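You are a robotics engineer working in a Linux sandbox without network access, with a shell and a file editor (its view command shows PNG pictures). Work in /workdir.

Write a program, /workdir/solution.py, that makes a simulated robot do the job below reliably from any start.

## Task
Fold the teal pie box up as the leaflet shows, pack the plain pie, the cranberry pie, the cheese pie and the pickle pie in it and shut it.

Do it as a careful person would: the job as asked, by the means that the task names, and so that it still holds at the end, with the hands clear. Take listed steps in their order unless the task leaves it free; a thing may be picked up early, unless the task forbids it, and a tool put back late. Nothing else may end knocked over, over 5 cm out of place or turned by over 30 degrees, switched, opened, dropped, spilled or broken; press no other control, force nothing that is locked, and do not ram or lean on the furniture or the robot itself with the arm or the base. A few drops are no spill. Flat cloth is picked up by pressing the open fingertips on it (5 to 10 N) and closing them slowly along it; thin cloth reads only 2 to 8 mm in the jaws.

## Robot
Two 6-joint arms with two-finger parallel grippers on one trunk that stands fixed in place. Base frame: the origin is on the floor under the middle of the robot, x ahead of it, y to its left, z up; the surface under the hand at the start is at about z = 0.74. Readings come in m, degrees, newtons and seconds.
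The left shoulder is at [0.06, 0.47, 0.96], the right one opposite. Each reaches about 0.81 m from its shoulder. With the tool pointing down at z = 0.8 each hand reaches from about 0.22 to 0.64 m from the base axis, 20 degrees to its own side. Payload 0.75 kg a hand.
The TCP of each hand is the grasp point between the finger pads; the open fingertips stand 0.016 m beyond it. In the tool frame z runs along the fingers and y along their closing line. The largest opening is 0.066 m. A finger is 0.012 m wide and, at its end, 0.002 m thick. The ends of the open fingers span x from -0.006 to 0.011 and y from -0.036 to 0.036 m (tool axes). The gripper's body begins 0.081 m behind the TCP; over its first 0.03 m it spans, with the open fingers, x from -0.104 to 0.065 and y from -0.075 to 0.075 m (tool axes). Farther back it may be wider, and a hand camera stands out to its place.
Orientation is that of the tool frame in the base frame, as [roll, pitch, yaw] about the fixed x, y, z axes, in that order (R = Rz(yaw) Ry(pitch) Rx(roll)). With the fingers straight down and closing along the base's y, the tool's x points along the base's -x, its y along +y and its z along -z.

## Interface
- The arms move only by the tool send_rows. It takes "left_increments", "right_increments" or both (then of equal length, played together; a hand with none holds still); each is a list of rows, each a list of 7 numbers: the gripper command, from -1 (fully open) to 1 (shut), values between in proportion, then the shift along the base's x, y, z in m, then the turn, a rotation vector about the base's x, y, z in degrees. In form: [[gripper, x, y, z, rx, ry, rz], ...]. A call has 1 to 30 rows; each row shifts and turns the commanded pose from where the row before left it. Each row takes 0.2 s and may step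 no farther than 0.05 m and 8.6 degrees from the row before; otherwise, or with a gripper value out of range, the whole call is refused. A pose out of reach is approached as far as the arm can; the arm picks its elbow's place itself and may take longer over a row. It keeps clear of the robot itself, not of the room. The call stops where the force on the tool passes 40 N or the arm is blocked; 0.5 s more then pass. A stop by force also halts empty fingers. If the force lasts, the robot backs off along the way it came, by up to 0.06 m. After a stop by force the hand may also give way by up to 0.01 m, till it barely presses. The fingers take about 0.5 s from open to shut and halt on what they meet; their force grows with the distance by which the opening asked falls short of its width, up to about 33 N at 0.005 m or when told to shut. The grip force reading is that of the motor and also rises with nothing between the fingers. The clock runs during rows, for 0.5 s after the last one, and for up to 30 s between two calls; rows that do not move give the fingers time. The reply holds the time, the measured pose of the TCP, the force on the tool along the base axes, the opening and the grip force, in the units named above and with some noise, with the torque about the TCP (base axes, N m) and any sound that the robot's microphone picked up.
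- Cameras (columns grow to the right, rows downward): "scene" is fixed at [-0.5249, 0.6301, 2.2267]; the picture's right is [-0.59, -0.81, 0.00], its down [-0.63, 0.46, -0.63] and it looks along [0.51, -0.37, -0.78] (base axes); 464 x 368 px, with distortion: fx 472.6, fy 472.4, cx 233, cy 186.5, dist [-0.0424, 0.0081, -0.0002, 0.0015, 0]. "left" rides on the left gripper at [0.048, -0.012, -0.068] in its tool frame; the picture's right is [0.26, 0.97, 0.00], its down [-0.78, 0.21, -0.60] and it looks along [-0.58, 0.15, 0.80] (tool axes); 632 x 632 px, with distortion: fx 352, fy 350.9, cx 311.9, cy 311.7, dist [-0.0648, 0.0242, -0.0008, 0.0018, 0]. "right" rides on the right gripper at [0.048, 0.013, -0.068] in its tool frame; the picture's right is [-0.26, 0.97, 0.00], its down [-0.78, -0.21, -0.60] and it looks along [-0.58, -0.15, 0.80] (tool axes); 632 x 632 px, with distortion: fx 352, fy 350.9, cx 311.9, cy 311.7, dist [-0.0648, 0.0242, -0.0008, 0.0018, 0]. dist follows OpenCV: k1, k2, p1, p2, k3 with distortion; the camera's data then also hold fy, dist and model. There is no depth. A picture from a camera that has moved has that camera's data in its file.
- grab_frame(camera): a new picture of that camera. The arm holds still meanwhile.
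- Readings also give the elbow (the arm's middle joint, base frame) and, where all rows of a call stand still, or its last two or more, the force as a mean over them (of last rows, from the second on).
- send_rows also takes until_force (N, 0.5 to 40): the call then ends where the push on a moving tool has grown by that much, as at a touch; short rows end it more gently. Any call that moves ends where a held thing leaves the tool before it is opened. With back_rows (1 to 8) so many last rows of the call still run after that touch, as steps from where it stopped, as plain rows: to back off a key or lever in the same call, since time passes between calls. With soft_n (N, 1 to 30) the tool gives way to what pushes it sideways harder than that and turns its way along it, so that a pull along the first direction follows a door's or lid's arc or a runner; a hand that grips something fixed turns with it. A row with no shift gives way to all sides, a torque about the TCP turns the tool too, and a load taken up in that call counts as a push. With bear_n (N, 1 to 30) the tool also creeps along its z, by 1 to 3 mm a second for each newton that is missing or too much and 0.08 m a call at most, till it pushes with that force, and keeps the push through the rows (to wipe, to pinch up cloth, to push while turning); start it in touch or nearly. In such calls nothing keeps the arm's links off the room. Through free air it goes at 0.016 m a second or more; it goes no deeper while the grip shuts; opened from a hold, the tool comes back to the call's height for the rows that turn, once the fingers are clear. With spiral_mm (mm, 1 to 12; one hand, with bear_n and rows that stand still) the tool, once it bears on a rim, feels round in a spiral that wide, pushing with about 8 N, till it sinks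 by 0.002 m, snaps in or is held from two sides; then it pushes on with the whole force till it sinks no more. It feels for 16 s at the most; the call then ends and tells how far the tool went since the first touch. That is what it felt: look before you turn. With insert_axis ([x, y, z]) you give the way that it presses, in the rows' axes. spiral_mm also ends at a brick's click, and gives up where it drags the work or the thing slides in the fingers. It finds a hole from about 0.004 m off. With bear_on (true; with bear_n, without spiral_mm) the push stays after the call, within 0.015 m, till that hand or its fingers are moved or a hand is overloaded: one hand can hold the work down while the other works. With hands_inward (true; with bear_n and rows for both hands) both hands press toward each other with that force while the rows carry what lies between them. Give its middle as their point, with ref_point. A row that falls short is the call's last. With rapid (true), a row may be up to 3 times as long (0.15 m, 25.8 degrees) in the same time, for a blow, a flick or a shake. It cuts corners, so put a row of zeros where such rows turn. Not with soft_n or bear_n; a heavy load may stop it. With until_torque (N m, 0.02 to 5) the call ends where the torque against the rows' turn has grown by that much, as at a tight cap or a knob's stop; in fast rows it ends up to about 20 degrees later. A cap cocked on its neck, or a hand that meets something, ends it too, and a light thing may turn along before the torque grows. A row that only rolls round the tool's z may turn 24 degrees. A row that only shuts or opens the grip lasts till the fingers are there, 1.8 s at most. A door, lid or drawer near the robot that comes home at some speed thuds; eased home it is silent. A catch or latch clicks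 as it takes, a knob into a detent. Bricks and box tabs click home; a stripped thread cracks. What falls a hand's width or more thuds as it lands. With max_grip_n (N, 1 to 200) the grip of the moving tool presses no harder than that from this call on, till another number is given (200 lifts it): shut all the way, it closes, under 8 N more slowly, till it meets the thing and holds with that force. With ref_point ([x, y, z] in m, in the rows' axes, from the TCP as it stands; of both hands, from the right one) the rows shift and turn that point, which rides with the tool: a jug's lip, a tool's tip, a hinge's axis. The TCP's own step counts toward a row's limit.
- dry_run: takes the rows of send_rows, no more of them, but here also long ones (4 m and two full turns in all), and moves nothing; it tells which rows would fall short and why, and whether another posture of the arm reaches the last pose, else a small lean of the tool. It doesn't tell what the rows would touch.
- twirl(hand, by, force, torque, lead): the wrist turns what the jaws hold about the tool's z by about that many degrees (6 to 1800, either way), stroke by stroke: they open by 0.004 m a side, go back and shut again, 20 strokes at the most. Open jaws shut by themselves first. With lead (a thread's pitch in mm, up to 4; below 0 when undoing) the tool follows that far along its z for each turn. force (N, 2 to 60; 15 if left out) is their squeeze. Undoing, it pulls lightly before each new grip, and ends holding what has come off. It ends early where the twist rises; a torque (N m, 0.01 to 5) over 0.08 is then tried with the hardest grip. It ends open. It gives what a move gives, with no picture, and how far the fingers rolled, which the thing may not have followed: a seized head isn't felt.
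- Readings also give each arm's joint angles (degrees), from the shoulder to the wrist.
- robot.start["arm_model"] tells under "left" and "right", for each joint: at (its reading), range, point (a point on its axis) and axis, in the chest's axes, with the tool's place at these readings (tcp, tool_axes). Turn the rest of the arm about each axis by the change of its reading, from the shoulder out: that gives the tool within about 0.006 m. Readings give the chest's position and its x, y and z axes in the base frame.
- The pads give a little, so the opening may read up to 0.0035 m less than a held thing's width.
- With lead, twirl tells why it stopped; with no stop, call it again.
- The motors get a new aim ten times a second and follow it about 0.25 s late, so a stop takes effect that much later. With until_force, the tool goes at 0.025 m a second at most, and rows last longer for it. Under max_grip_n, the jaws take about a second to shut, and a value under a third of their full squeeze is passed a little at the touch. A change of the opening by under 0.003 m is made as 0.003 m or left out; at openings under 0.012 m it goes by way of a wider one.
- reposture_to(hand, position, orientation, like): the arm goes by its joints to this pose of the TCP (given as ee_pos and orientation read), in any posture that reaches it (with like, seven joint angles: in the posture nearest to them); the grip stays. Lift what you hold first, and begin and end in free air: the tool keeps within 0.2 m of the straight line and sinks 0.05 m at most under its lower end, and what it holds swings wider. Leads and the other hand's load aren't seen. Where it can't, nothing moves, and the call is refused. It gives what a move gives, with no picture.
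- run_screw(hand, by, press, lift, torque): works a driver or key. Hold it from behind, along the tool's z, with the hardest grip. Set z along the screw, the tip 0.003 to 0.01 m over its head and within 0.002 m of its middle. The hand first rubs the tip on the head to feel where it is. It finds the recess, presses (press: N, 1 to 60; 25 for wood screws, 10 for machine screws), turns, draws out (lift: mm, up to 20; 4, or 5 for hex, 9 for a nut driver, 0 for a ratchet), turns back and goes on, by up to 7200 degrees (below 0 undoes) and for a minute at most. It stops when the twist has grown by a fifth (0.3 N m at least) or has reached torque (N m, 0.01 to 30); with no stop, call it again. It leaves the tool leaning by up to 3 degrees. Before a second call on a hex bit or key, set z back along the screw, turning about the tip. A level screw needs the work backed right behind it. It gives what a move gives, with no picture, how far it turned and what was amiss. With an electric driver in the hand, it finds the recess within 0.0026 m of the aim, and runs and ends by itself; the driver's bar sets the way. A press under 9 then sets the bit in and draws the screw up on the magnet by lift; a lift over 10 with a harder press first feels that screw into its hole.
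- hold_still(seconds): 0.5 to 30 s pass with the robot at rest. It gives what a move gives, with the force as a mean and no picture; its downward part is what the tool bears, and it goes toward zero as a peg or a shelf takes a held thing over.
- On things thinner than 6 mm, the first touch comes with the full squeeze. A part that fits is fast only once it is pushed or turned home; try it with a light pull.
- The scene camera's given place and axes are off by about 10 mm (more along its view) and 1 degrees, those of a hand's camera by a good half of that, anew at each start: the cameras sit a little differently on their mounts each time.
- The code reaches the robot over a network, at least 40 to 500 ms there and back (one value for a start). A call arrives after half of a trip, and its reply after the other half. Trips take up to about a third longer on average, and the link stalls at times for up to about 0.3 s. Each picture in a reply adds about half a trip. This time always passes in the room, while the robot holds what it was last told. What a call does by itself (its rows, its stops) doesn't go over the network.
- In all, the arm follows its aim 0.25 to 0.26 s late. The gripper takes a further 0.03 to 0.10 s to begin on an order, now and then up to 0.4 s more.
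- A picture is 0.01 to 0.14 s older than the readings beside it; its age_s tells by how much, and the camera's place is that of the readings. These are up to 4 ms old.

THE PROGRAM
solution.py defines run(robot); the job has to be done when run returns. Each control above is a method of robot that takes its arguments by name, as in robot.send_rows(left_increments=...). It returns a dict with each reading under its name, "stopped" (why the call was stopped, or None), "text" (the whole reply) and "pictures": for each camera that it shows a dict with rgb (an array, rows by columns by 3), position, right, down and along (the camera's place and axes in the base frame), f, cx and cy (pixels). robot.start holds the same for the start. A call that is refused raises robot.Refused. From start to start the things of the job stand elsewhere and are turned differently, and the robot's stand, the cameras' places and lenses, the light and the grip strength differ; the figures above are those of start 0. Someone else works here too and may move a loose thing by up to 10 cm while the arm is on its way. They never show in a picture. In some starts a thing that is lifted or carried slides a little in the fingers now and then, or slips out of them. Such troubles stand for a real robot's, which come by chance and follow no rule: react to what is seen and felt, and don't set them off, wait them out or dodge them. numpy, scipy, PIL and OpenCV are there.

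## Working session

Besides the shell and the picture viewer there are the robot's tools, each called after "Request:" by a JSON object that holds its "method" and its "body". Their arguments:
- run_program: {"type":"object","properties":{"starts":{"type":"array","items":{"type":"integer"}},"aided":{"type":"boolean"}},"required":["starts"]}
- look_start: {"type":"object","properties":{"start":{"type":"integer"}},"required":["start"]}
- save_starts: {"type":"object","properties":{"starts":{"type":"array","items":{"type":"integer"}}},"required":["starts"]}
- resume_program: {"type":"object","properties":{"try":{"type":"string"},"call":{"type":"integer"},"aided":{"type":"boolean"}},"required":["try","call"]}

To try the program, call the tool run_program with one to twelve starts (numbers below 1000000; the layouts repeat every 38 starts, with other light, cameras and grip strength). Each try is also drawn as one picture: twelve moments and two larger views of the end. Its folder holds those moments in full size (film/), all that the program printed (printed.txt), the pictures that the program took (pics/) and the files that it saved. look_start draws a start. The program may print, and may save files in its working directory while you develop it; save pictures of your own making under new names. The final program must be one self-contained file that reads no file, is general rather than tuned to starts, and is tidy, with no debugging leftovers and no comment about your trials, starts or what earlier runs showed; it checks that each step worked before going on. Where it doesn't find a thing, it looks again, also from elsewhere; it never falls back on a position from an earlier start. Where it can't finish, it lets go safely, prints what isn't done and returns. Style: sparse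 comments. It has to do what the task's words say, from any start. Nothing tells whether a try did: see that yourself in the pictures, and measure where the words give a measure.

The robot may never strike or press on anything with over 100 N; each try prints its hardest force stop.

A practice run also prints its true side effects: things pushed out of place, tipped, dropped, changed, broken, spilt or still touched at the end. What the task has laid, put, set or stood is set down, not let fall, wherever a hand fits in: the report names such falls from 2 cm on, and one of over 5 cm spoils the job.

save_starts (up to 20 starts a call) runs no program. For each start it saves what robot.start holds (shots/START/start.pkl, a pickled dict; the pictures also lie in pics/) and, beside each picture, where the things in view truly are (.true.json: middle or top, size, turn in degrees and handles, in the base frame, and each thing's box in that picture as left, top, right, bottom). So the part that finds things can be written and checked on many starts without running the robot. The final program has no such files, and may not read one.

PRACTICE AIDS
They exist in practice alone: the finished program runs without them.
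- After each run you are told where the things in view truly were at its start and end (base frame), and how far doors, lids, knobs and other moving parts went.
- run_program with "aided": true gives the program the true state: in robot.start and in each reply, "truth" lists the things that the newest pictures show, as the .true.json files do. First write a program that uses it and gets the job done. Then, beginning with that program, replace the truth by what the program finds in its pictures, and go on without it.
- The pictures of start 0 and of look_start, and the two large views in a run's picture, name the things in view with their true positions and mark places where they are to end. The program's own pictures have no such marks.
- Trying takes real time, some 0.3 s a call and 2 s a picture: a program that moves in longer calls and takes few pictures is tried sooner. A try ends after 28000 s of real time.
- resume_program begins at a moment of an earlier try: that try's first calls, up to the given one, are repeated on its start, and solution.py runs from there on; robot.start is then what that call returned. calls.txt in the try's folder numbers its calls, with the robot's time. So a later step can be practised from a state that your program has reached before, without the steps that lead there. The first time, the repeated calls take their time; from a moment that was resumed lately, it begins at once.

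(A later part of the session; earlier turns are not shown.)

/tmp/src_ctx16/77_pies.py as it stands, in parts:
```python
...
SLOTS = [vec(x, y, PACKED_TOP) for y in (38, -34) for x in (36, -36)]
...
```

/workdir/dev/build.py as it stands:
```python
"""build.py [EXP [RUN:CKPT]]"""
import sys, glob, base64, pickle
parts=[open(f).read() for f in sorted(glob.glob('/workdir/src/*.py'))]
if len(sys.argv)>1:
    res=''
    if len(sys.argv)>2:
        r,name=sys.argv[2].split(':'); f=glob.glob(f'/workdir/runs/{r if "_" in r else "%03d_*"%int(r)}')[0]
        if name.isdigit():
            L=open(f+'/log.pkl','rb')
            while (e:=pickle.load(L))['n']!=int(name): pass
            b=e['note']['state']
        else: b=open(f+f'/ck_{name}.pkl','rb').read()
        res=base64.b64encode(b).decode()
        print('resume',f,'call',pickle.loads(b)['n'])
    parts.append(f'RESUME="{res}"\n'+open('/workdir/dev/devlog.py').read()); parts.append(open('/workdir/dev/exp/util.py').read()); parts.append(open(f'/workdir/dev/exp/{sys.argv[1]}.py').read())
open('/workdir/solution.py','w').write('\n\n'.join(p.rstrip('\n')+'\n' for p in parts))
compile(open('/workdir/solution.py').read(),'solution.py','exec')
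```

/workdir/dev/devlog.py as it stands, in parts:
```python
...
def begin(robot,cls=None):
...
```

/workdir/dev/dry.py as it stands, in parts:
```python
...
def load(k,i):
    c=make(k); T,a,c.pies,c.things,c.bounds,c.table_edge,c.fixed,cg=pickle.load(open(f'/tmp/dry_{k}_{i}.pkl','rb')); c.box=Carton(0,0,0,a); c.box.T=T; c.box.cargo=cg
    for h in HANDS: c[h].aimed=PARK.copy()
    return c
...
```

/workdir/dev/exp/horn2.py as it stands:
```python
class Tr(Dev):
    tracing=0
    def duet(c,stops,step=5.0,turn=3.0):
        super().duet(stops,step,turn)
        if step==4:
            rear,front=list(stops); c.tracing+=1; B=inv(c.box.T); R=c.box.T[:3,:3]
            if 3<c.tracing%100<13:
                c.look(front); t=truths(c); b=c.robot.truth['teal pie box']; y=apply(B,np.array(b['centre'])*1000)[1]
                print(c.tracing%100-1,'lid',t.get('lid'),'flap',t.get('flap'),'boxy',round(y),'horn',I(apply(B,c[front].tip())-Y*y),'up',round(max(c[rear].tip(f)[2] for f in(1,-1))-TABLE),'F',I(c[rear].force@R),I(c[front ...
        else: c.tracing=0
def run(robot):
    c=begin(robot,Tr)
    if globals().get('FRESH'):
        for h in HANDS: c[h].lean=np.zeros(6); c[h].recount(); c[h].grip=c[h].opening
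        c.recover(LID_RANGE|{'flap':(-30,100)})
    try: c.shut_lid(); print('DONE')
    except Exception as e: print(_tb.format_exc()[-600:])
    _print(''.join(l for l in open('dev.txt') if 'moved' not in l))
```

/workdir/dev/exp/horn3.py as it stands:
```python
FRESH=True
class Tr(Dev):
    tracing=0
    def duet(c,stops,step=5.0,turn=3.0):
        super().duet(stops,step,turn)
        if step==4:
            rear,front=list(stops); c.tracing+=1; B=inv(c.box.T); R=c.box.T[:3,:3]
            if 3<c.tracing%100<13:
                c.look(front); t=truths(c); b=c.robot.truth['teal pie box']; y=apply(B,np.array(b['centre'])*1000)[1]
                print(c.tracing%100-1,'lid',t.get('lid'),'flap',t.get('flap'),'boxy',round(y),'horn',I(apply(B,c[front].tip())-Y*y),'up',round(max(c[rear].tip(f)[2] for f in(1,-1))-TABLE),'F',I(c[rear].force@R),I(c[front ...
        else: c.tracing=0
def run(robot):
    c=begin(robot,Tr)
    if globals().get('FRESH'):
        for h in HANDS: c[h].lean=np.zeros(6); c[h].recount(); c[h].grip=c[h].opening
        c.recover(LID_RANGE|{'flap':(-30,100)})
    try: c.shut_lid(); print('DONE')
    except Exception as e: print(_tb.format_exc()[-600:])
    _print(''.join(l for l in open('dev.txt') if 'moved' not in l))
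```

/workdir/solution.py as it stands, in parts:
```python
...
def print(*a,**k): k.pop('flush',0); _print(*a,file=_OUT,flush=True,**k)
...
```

Request:
{"method": "resume_program", "body": {"try": "083_start322", "call": 589, "aided": true}}

```text
start 322: the program ran to its end; ended at 2187 s after 144 calls; force stops 1, the hardest at 40 N; side effects: bx cheese broken; bx pickle broken; picture: runs/092_start322/film.png
truly, at the start (base frame, m): teal pie box middle [0.41, 0.076, 0.741], turned -2.0 degrees; plain pie middle [0.463, -0.286, 0.76], turned 26.0 degrees; teal pie box inside top [0.41, 0.077, 0.743], turned -2.0 degrees; cranberry pie middle [0.542, -0.248, 0.76], turned 66.0 degrees; cheese pie middle [0.425, -0.207, 0.76], turned 106.0 degrees; pickle pie middle [0.504, -0.169, 0.76], turned 146.0 degrees; teal pie box left side middle [0.301, 0.079, 0.741], turned to 0.0 degrees (shut 90.0, open 0.0); teal pie box front wall middle [0.407, -0.039, 0.741], turned to -0.0 degrees (shut 90.0, open 0.0); teal pie box left front ear middle [0.298, -0.038, 0.741], turned to -0.0 degrees (shut 90.0, open 0.0); pie tray middle [0.484, -0.227, 0.744], turned 26.0 degrees; teal pie box wall top middle [0.406, -0.064, 0.741], turned to -0.0 degrees (shut 90.0, open 0.0); teal pie box inner wall middle [0.406, -0.09, 0.741], turned to 0.0 degrees (shut 90.0, open 0.0); teal pie box left back ear middle [0.305, 0.192, 0.741], turned to 0.0 degrees (shut 90.0, open 0.0); teal pie box back wall middle [0.414, 0.19, 0.741], turned to -0.0 degrees (shut 90.0, open 0.0); teal pie box right side middle [0.519, 0.073, 0.741], turned to 0.0 degrees (shut 90.0, open 0.0); teal pie box right front ear middle [0.516, -0.044, 0.741], turned to -0.0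 degrees (shut 90.0, open 0.0)
truly, at the end (base frame, m): teal pie box middle [0.337, -0.037, 0.741], turned -3.0 degrees; plain pie middle [0.376, -0.004, 0.759], turned 111.0 degrees; teal pie box inside top [0.337, -0.035, 0.743], turned -3.0 degrees; cranberry pie middle [0.3, 0.005, 0.759], turned 62.0 degrees; cheese pie middle [0.378, -0.066, 0.755], turned 104.0 degrees; pickle pie middle [0.303, -0.06, 0.754], turned 115.0 degrees; teal pie box lid flap middle [0.342, 0.034, 0.96], turned to -2.3 degrees (shut 90.0, open 0.0); teal pie box left lid wing middle [0.262, 0.049, 0.857], turned to 96.6 degrees (shut 90.0, open 0.0); teal pie box lid middle [0.343, 0.061, 0.859], turned to 57.2 degrees (shut 90.0, open 0.0); teal pie box right lid wing middle [0.422, 0.039, 0.857], turned to 96.2 degrees (shut 90.0, open 0.0); teal pie box left side middle [0.251, -0.032, 0.764], turned to 89.2 degrees (shut 90.0, open 0.0); teal pie box left back ear middle [0.281, 0.057, 0.764], turned to 85.9 degrees (shut 90.0, open 0.0); teal pie box wall top middle [0.332, -0.125, 0.787], turned to 79.5 degrees (shut 90.0, open 0.0); teal pie box back wall middle [0.344, 0.07, 0.758], turned to 48.2 degrees (shut 90.0, open 0.0); teal pie box left front ear middle [0.274, -0.122, 0.764], turned to 89.6 degrees (shut 90.0, open 0.0); teal pie box inner wall middle [0.332, -0.121, 0.766], turned to 99.4 degrees (shut 90.0, open 0.0)
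truly, parts that move: teal pie box left side turns from 90 (shut) to 0 (open) degrees: 0 at the start, 0 to 89.2 on the way, 89.2 at the end; teal pie box front wall turns from 90 (shut) to 0 (open) degrees: -0 at the start, -0 to 89.5 on the way, 89.5 at the end; teal pie box left front ear turns from 90 (shut) to 0 (open) degrees: -0 at the start, -0 to 89.6 on the way, 89.6 at the end; teal pie box wall top turns from 90 (shut) to 0 (open) degrees: -0 at the start, -0 to 79.5 on the way, 79.5 at the end; teal pie box inner wall turns from 90 (shut) to 0 (open) degrees: 0 at the start, 0 to 99.4 on the way, 99.4 at the end; teal pie box left back ear turns from 90 (shut) to 0 (open) degrees: 0 at the start, 0 to 86.5 on the way, 85.9 at the end; teal pie box back wall turns from 90 (shut) to 0 (open) degrees: -0 at the start, -0 to 54 on the way, 48.2 at the end; teal pie box right side turns from 90 (shut) to 0 (open) degrees: 0 at the start, 0 to 90.2 on the way, 90.2 at the end
y [100, 0, 4] ease 18 
622 RECOVER <run_path>.Astray: the carton is not where it was
628 SEE l [358, -2] -1 back=53/54 lid=59/58 flap=-7/-6 bear-=81/86! || 
628 SLIDE to [335, -40] 0
629 PLAN 0.83 r+0 at [86, -36, 37] z [3, 21, -98] y [100, 0, 3] ease 19 
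637 SEE r [335, -34] -2  || side+=90 box=337,-38,-3
637 PLAN 1.74 l+0 at [-9, 48, 230] z [71, 17, -69] y [0, 97, 25] ease 16 hold [0, -33]
644 RECOVER <run_path>.Astray: the holding hand slipped
653 SEE r [337, -35] -2 back=52/52 lid=58/58 flap=-5/-6 || 
653 PLAN 1.95 l+0 at [-11, 52, 230] z [50, 23, -84] y [0, -97, -26] ease 4 hold [0, -32]
660 RECOVER <run_path>.Astray: the holding hand slipped
669 SEE r [338, -34] -2 ridge=85/80! back=52/51 lid=58/58 flap=-6/-6 || 
669 PLAN 2.47 l+0 at [-9, 54, 232] z [71, 17, -69] y [0, 97, 24] ease 17 hold [0, -33]
676 RECOVER <run_path>.Astray: the holding hand slipped
685 SEE r [337, -34] -2 ridge=88/80! back=50/50 lid=58/58 flap=-4/-5 || box=337,-37,-3
685 PLAN 2.28 l+0 at [-13, 63, 229] z [64, 17, -75] y [0, -97, -23] ease 14 hold [0, -32]
695 RECOVER <run_path>.Astray: the holding hand slipped
708 SEE r [339, -34] -3 ridge=89/80! back=48/49 lid=58/58 flap=-4/-4 || 
708 PLAN 2.66 l+0 at [-4, 66, 235] z [42, 19, -89] y [0, 98, 21] ease 2 hold [0, -32]
712 ! stopped in row 14 (right hand): the force on the tool passed its limit at 40 N (the readings are from after the stop); the commanded pose is now the m
712 RECOVER <run_path>.Astray: stopped in row 14 (right hand): the force on the tool passed its limit at 40 N (the readings are from after the stop); the commande
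725 SEE r [339, -33] -2 ridge=92/80! back=49/49 lid=58/58 flap=-4/-4 wing+=91/96! || 
725 PLAN 2.60 l+0 at [-4, 65, 235] z [42, 20, -88] y [0, 98, 22] ease 3 hold [0, -32]
731 RECOVER <run_path>.Astray: the holding hand slipped
740 SEE r [338, -33] -2 ridge=95/80! back=49/48 lid=57/57 flap=-1/-2 wing+=90/96! || 
^^
  File "solution.py", line 2636, in shut_lid
    self.work("the lid is not shut", lambda a: a["back"] + a["lid"] > 177,
    ~~~~~~~~~^^^^^^^^^^^^^^^^^^^^^^^^^^^^^^^^^^^^^^^^^^^^^^^^^^^^^^^^^^^^^
              {"back": (21, 96), "lid": (0, 99), "flap": (-24, 100)}, stroke, 7, 2)
              ^^^^^^^^^^^^^^^^^^^^^^^^^^^^^^^^^^^^^^^^^^^^^^^^^^^^^^^^^^^^^^^^^^^^^
  File "solution.py", line 2765, in work
    c.say('==',what); super().work(what,*a)
                      ~~~~~~~~~~~~^^^^^^^^^
  File "solution.py", line 2512, in work
    raise Trouble(what)
<run_path>.Trouble: the lid is not shut
```

```bash
cd /workdir && grep -n "cargo" solution.py | cut -c1-260; head -20 runs/092_start322/dev.txt | cut -c1-200; python3 - <<'EOF'
import pickle
f=open('/workdir/runs/092_start322/log.pkl','rb'); last=None
while True:
    try: e=pickle.load(f)
    except EOFError: break
    if e['note']:
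        st=pickle.loads(e['note']['state']); v=(len(st['cargo']),list(st['pies']))
        if v!=last: print(e['n'],v); last=v
EOF
sed -n 68,90p src/38_room.py; grep -n "def floor_spots" -A4 src/*.py
```

```text
221:        self.shape, self.cargo = None, ()
225:        twin.T, twin.cargo = self.T.copy(), self.cargo
235:        twin.cargo += (top,)
823:        [pie_block(carton.at(*top)) for top in carton.cargo]
1343:        packed, known = [self.box.at(*top) for top in self.box.cargo], []
1390:        for top in [*self.pies.values(), *(self.box.at(*top) for top in self.box.cargo if self.box.angles["lid"] < 60)]:
2272:        return self.best_of([(hand, options, [panel], None if self.box.cargo else floor_spots(10, -10, -30), 30) for hand in HANDS])
2700:    d['arms']={h:dict(c[h].__dict__) for h in HANDS}; d['box']=None if c.box is None else (c.box.T,dict(c.box.angles)); d['cargo']=() if c.box is None else c.box.cargo; d['n']=c.robot.n; d['truth']=c.robot.truth
2711:        T,ang=d.pop('box'); c.box=Carton(0,0,0,ang); c.box.T=T; c.box.cargo=d.pop('cargo',None) or (() if d['pies'] else tuple(vec(*s) for s in SLOTS)); d.pop('verbose',0); d.pop('fixtures',0); c.__dict__.update(d); [c.look(h) for h in HANDS if hasattr(ro
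598 RECOVER NoneType: None
608 SEE l [377, -6] 0 back=61/54! lid=52/59! flap=-10/-6 bear+=81/86! bear-=81/86! || side-=89 side+=89 bear-=86 bear+=86 ridge=80 wing-=97 wing+=96 box=378,-15,-1
608 == the lid is not shut
608 SLIDE to [350, 0] 0
609 PLAN 0.82 r+0 at [86, -12, 33] z [0, 59, -81] y [100, 0, 0] ease 18 
611   moved r [ 0.2 -6.7] -0.2 fear+=90 front=90 inner=99
617 SEE r [359, 1] -1 bear-=81/86! || fear-=90 lid=58 box=359,-6,-2
617 SLIDE to [375, 0] -16
618 PLAN 0.85 r+0 at [85, -36, 37] z [3, 21, -98] y [100, 0, 4] ease 18 
622 RECOVER <run_path>.Astray: the carton is not where it was
628 SEE l [358, -2] -1 back=53/54 lid=59/58 flap=-7/-6 bear-=81/86! || 
628 SLIDE to [335, -40] 0
629 PLAN 0.83 r+0 at [86, -36, 37] z [3, 21, -98] y [100, 0, 3] ease 19 
637 SEE r [335, -34] -2  || side+=90 box=337,-38,-3
637 PLAN 1.74 l+0 at [-9, 48, 230] z [71, 17, -69] y [0, 97, 25] ease 16 hold [0, -33]
643   moved l [4.9 2.5] 0.1 bear+=87 back=53
644 RECOVER <run_path>.Astray: the holding hand slipped
653 SEE r [337, -35] -2 back=52/52 lid=58/58 flap=-5/-6 || 
653 PLAN 1.95 l+0 at [-11, 52, 230] z [50, 23, -84] y [0, -97, -26] ease 4 hold [0, -32]
660 RECOVER <run_path>.Astray: the holding hand slipped
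599 (0, ['pickle'])
    return np.einsum("nkij,kj->nki", F[..., :3, :3], np.vstack([BALL_CENTRE, tips])) + F[..., :3, 3], \
        np.r_[BALL_RADIUS, np.zeros(len(tips))]


def block(T, low, high):
    """An obstacle: a box between two corners in the frame T."""
    low, high = vec(*low), vec(*high)
    return inv(T @ pose((low + high) / 2)), (high - low) / 2


def panel_blocks(carton, skip=()):
    return [block(T, (*outline.min(0), -CARD / 2), (*outline.max(0), CARD / 2))
            for (name, T), outline in zip(carton.frames().items(), OUTLINES) if name not in skip and name[:3] != "tab"] + \
        [pie_block(carton.at(*top)) for top in carton.cargo]


def pie_block(top):
    """An upright cylinder."""
    return pose(Z * PIE_HEIGHT / 2 - top), vec(PIE_RADIUS, PIE_HEIGHT / 2)


def gap_to_blocks(P, radius, blocks):
    gap = np.full(P.shape[:-1], np.inf)
src/70_fold.py:22:def floor_spots(*ys):
src/70_fold.py-23-    return [(abs(x) / 80 + k / 10, vec(x, y)) for k, y in enumerate(ys) for x in (-25, 0, 25)]
src/70_fold.py-24-
src/70_fold.py-25-
src/70_fold.py-26-def front_edge(x=0.0, spots=floor_spots(30, 0, 55)):
```

```bash
cd /workdir && python3 - <<'EOF'
p='/workdir/dev/exp/horn2.py'; s=open(p).read()
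s=s.replace("    c=begin(robot,Tr)\n","    c=begin(robot,Tr); c.pies={}; c.box.cargo=tuple(SLOTS)\n")
s=s.replace("_print(''.join(l for l in open('dev.txt') if 'moved' not in l))","_print(''.join(l[:130].rstrip()+'\\n' for l in open('dev.txt') if 'moved' not in l))")
open(p,'w').write(s)
EOF
(echo 'FRESH=True'; cat dev/exp/horn2.py) > dev/exp/horn3.py; python3 dev/build.py horn3 084_start322:596
```

```text
resume /workdir/runs/084_start322 call 596
```

Request:
{"method": "resume_program", "body": {"try": "083_start322", "call": 589, "aided": true}}

```text
start 322: the program ran to its end; ended at 1851 s after 71 calls; force stops 0; side effects: none; picture: runs/093_start322/film.png
truly, at the start (base frame, m): teal pie box middle [0.41, 0.076, 0.741], turned -2.0 degrees; plain pie middle [0.463, -0.286, 0.76], turned 26.0 degrees; teal pie box inside top [0.41, 0.077, 0.743], turned -2.0 degrees; cranberry pie middle [0.542, -0.248, 0.76], turned 66.0 degrees; cheese pie middle [0.425, -0.207, 0.76], turned 106.0 degrees; pickle pie middle [0.504, -0.169, 0.76], turned 146.0 degrees; teal pie box left side middle [0.301, 0.079, 0.741], turned to 0.0 degrees (shut 90.0, open 0.0); teal pie box front wall middle [0.407, -0.039, 0.741], turned to -0.0 degrees (shut 90.0, open 0.0); teal pie box left front ear middle [0.298, -0.038, 0.741], turned to -0.0 degrees (shut 90.0, open 0.0); pie tray middle [0.484, -0.227, 0.744], turned 26.0 degrees; teal pie box wall top middle [0.406, -0.064, 0.741], turned to -0.0 degrees (shut 90.0, open 0.0); teal pie box inner wall middle [0.406, -0.09, 0.741], turned to 0.0 degrees (shut 90.0, open 0.0); teal pie box left back ear middle [0.305, 0.192, 0.741], turned to 0.0 degrees (shut 90.0, open 0.0); teal pie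 box back wall middle [0.414, 0.19, 0.741], turned to -0.0 degrees (shut 90.0, open 0.0); teal pie box right side middle [0.519, 0.073, 0.741], turned to 0.0 degrees (shut 90.0, open 0.0); teal pie box right front ear middle [0.516, -0.044, 0.741], turned to -0.0 degrees (shut 90.0, open 0.0)
truly, at the end (base frame, m): teal pie box middle [0.374, -0.019, 0.741], turned 0.0 degrees; teal pie box inside top [0.374, -0.017, 0.743], turned 0.0 degrees; teal pie box back wall middle [0.374, 0.073, 0.764], turned to 88.3 degrees (shut 90.0, open 0.0); teal pie box left back ear middle [0.313, 0.069, 0.764], turned to 89.4 degrees (shut 90.0, open 0.0); teal pie box lid middle [0.374, -0.013, 0.783], turned to 93.9 degrees (shut 90.0, open 0.0); teal pie box wall top middle [0.374, -0.107, 0.787], turned to 79.6 degrees (shut 90.0, open 0.0); teal pie box right lid wing middle [0.454, -0.015, 0.766], turned to 96.2 degrees (shut 90.0, open 0.0); teal pie box left front ear middle [0.316, -0.107, 0.764], turned to 89.6 degrees (shut 90.0, open 0.0); teal pie box right side middle [0.461, -0.019, 0.764], turned to 89.5 degrees (shut 90.0, open 0.0); teal pie box left lid wing middle [0.294, -0.015, 0.766], turned to 96.6 degrees (shut 90.0, open 0.0); teal pie box inner wall middle [0.374, -0.104, 0.766], turned to 99.3 degrees (shut 90.0, open 0.0); teal pie box front wall middle [0.374, -0.111, 0.764], turned to 89.5 degrees (shut 90.0, open 0.0); teal pie box left side middle [0.287, -0.019, 0.764], turned to 89.5 degrees (shut 90.0, open 0.0); teal pie box lid flap middle [0.374, -0.099, 0.762], turned to 86.0 degrees (shut 90.0, open 0.0); pie tray middle [0.483, -0.227, 0.744], turned 26.0 degrees; pie box leaflet middle [0.711, 0.145, 0.873], turned -74.0 degrees
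truly, parts that move: teal pie box left side turns from 90 (shut) to 0 (open) degrees: 0 at the start, 0 to 89.5 on the way, 89.5 at the end; teal pie box front wall turns from 90 (shut) to 0 (open) degrees: -0 at the start, -0 to 90.6 on the way, 89.5 at the end; teal pie box left front ear turns from 90 (shut) to 0 (open) degrees: -0 at the start, -0 to 89.6 on the way, 89.6 at the end; teal pie box wall top turns from 90 (shut) to 0 (open) degrees: -0 at the start, -0 to 79.6 on the way, 79.6 at the end; teal pie box inner wall turns from 90 (shut) to 0 (open) degrees: 0 at the start, 0 to 99.4 on the way, 99.3 at the end; teal pie box left back ear turns from 90 (shut) to 0 (open) degrees: 0 at the start, 0 to 90.2 on the way, 89.4 at the end; teal pie box back wall turns from 90 (shut) to 0 (open) degrees: -0 at the start, -0 to 90.6 on the way, 88.3 at the end; teal pie box right side turns from 90 (shut) to 0 (open) degrees: 0 at the start, 0 to 89.5 on the way, 89.5 at the end
598 RECOVER NoneType: None
607 SEE l [377, -6] 0 back=61/54! lid=52/59! flap=-9/-6 bear+=82/86! bear-=81/86! || side-=89 side+=89 bear-=86 bear+=86 ridge=80
607 == the lid is not shut
607 PLAN 0.97 r+0 at [-32, 36, 234] z [0, 24, -97] y [0, 97, 24] ease 18
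612   peak bear-=83 bear+=83 back=31 lid=38 flap=109 box=381,-9,-1 lag [-2.6  1.   0.2]
625 SEE r [380, -4] 1 back=42/42 lid=45/44 flap=62/62 || fear-=90 bear-=85 bear+=85 box=379,-9,0
625 PLAN 0.36 l+1 at [3, 154, 72] z [0, -93, -37] y [0, 37, -93] ease 17
628 PLAN 0.31 r+0 at [3, -113, 45] z [0, 72, -69] y [0, 69, 72] ease 19
3 lid 70.6 flap 99.0 boxy -13 horn [1, -70, 58] up 70 F [4, 0, 3] [-3, -4, 1]
4 lid 68.4 flap 110.0 boxy -13 horn [0, -63, 59] up 71 F [3, 1, 3] [-1, -3, 0]
5 lid 68.4 flap 112.3 boxy -13 horn [0, -62, 59] up 71 F [3, 1, 4] [0, -3, 0]
6 lid 70.5 flap 114.6 boxy -14 horn [-4, -62, 53] up 68 F [-3, 6, 7] [3, -2, -1]
7 lid 72.7 flap 121.4 boxy -15 horn [-7, -60, 53] up 65 F [-2, 8, 10] [1, -2, -1]
8 lid 75.7 flap 122.7 boxy -15 horn [-8, -62, 53] up 62 F [-3, 8, 13] [0, -4, -3]
9 lid 78.7 flap 119.8 boxy -15 horn [-7, -67, 52] up 59 F [-6, 10, 16] [4, -1, -9]
10 lid 93.4 flap 86.4 boxy -14 horn [-4, -77, 60] up 47 F [0, 1, 5] [2, 2, -4]
11 lid 93.8 flap 86.0 boxy -14 horn [1, -103, 59] up 47 F [-3, 3, 2] [4, 3, -4]
659   peak side-=90 side+=90 back=91 lid=92 lag [-0.8 -0.  -1.2]
667 SEE r [374, -12] 1 back=88/88 lid=92/94 flap=70/86! || bear-=89 box=374,-19,0
DONE
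```

```bash
cd /workdir && (echo 'FRESH=True'; cat dev/exp/horn2.py; cat <<'EOF'
_shut=Tr.shut; _n=[0]
def _forced(c,plan):
    global FLAP_IN
    FLAP_IN=10 if _n[0] else 6; _n[0]+=1
    return _shut(c,plan)
Tr.shut=_forced
EOF
) > dev/exp/horn4.py; python3 dev/build.py horn4 084_start322:596
```

```text
resume /workdir/runs/084_start322 call 596
```

Request:
{"method": "resume_program", "body": {"try": "083_start322", "call": 557, "aided": true}}

```text
start 322: the program ran to its end; ended at 1771 s after 87 calls; force stops 0; side effects: none; picture: runs/094_start322/film.png
truly, at the start (base frame, m): teal pie box middle [0.41, 0.076, 0.741], turned -2.0 degrees; plain pie middle [0.463, -0.286, 0.76], turned 26.0 degrees; teal pie box inside top [0.41, 0.077, 0.743], turned -2.0 degrees; cranberry pie middle [0.542, -0.248, 0.76], turned 66.0 degrees; cheese pie middle [0.425, -0.207, 0.76], turned 106.0 degrees; pickle pie middle [0.504, -0.169, 0.76], turned 146.0 degrees; teal pie box left side middle [0.301, 0.079, 0.741], turned to 0.0 degrees (shut 90.0, open 0.0); teal pie box front wall middle [0.407, -0.039, 0.741], turned to -0.0 degrees (shut 90.0, open 0.0); teal pie box left front ear middle [0.298, -0.038, 0.741], turned to -0.0 degrees (shut 90.0, open 0.0); pie tray middle [0.484, -0.227, 0.744], turned 26.0 degrees; teal pie box wall top middle [0.406, -0.064, 0.741], turned to -0.0 degrees (shut 90.0, open 0.0); teal pie box inner wall middle [0.406, -0.09, 0.741], turned to 0.0 degrees (shut 90.0, open 0.0); teal pie box left back ear middle [0.305, 0.192, 0.741], turned to 0.0 degrees (shut 90.0, open 0.0); teal pie box back wall middle [0.414, 0.19, 0.741], turned to -0.0 degrees (shut 90.0, open 0.0); teal pie box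 right side middle [0.519, 0.073, 0.741], turned to 0.0 degrees (shut 90.0, open 0.0); teal pie box right front ear middle [0.516, -0.044, 0.741], turned to -0.0 degrees (shut 90.0, open 0.0)
truly, at the end (base frame, m): teal pie box middle [0.371, -0.028, 0.741], turned 0.0 degrees; teal pie box inside top [0.371, -0.026, 0.743], turned 0.0 degrees; teal pie box back wall middle [0.371, 0.064, 0.764], turned to 89.9 degrees (shut 90.0, open 0.0); teal pie box left back ear middle [0.31, 0.061, 0.764], turned to 89.6 degrees (shut 90.0, open 0.0); teal pie box lid middle [0.371, -0.023, 0.783], turned to 92.3 degrees (shut 90.0, open 0.0); teal pie box wall top middle [0.37, -0.116, 0.787], turned to 79.5 degrees (shut 90.0, open 0.0); teal pie box right lid wing middle [0.451, -0.025, 0.766], turned to 97.1 degrees (shut 90.0, open 0.0); teal pie box left front ear middle [0.312, -0.116, 0.764], turned to 89.6 degrees (shut 90.0, open 0.0); teal pie box left lid wing middle [0.291, -0.024, 0.766], turned to 97.5 degrees (shut 90.0, open 0.0); teal pie box right side middle [0.457, -0.028, 0.764], turned to 89.4 degrees (shut 90.0, open 0.0); teal pie box left side middle [0.284, -0.027, 0.764], turned to 89.4 degrees (shut 90.0, open 0.0); teal pie box inner wall middle [0.37, -0.112, 0.766], turned to 99.4 degrees (shut 90.0, open 0.0); teal pie box front wall middle [0.37, -0.119, 0.764], turned to 89.5 degrees (shut 90.0, open 0.0); teal pie box lid flap middle [0.37, -0.109, 0.762], turned to 88.0 degrees (shut 90.0, open 0.0); pie tray middle [0.483, -0.227, 0.744], turned 26.0 degrees; pie box leaflet middle [0.711, 0.145, 0.873], turned -74.0 degrees
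truly, parts that move: teal pie box left side turns from 90 (shut) to 0 (open) degrees: 0 at the start, 0 to 155 on the way, 89.4 at the end; teal pie box front wall turns from 90 (shut) to 0 (open) degrees: -0 at the start, -0.6 to 90.7 on the way, 89.5 at the end; teal pie box left front ear turns from 90 (shut) to 0 (open) degrees: -0 at the start, -60.4 to 138 on the way, 89.6 at the end; teal pie box wall top turns from 90 (shut) to 0 (open) degrees: -0 at the start, -0 to 98.2 on the way, 79.5 at the end; teal pie box inner wall turns from 90 (shut) to 0 (open) degrees: 0 at the start, 0 to 109.9 on the way, 99.4 at the end; teal pie box left back ear turns from 90 (shut) to 0 (open) degrees: 0 at the start, -60.4 to 136.1 on the way, 89.6 at the end; teal pie box back wall turns from 90 (shut) to 0 (open) degrees: -0 at the start, -0.2 to 90.6 on the way, 89.9 at the end; teal pie box right side turns from 90 (shut) to 0 (open) degrees: 0 at the start, 0 to 153.9 on the way, 89.4 at the end
598 RECOVER NoneType: None
605 SEE l [374, -1] 0 back=24/26 lid=17/15 flap=56/57 || side-=88 side+=89 fear-=90 bear-=81 bear+=81 wing-=98 wing+=97 box=374,-3
605 == the lid is not shut
605 PLAN 0.36 l+1 at [3, 249, 72] z [0, -93, -37] y [0, 37, -93] ease 17
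608 PLAN 0.32 r+0 at [3, -115, 45] z [0, 72, -69] y [0, 69, 72] ease 16
3 lid 67.5 flap 88.0 boxy -7 horn [0, -78, 56] up 70 F [0, 5, 8] [-2, -6, 0]
4 lid 66.7 flap 99.3 boxy -7 horn [0, -72, 56] up 71 F [0, 8, 12] [-2, -6, -2]
5 lid 66.9 flap 101.0 boxy -7 horn [0, -71, 56] up 71 F [2, 4, 12] [-2, -7, -3]
626 RECOVER <run_path>.Astray: the flap did not slide in
639 SEE r [375, -7] 0 back=48/nan lid=40/39 flap=56/59 || side-=89 bear-=86 box=374,-12,-1
639 PLAN 0.36 l+1 at [3, 149, 72] z [0, -93, -37] y [0, 37, -93] ease 17
641 PLAN 0.32 r+0 at [3, -113, 45] z [0, 72, -69] y [0, 69, 72] ease 18
3 lid 67.1 flap 88.6 boxy -5 horn [0, -78, 56] up 71 F [3, 2, 2] [-3, -5, 1]
4 lid 66.7 flap 95.7 boxy -6 horn [0, -73, 56] up 72 F [2, 6, 9] [-3, -6, -1]
5 lid 66.7 flap 97.7 boxy -6 horn [-1, -73, 56] up 72 F [0, 9, 13] [-1, -7, -2]
6 lid 67.8 flap 105.6 boxy -12 horn [-2, -67, 54] up 71 F [-4, 8, 11] [1, -2, -2]
7 lid 73.7 flap 120.3 boxy -12 horn [-8, -63, 56] up 65 F [-2, 7, 12] [0, -1, 0]
8 lid 77.4 flap 120.9 boxy -12 horn [-7, -66, 54] up 61 F [-4, 8, 14] [0, -3, -3]
9 lid 80.2 flap 118.5 boxy -12 horn [-7, -71, 53] up 58 F [-4, 11, 16] [4, -1, -9]
10 lid 91.0 flap 89.3 boxy -12 horn [-3, -77, 62] up 47 F [1, 1, 5] [5, 3, -4]
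11 lid 92.2 flap 88.1 boxy -12 horn [0, -105, 57] up 47 F [-1, 3, 3] [4, 2, -5]
672   peak back=91 lid=92 lag [-1.4  0.4 -1.1]
683 SEE r [370, -20] 1 back=89/90 lid=91/92 flap=71/88! || box=371,-28,0
DONE
```

```bash
cd /workdir; python3 dev/build.py full
```

```text
(no output)
```

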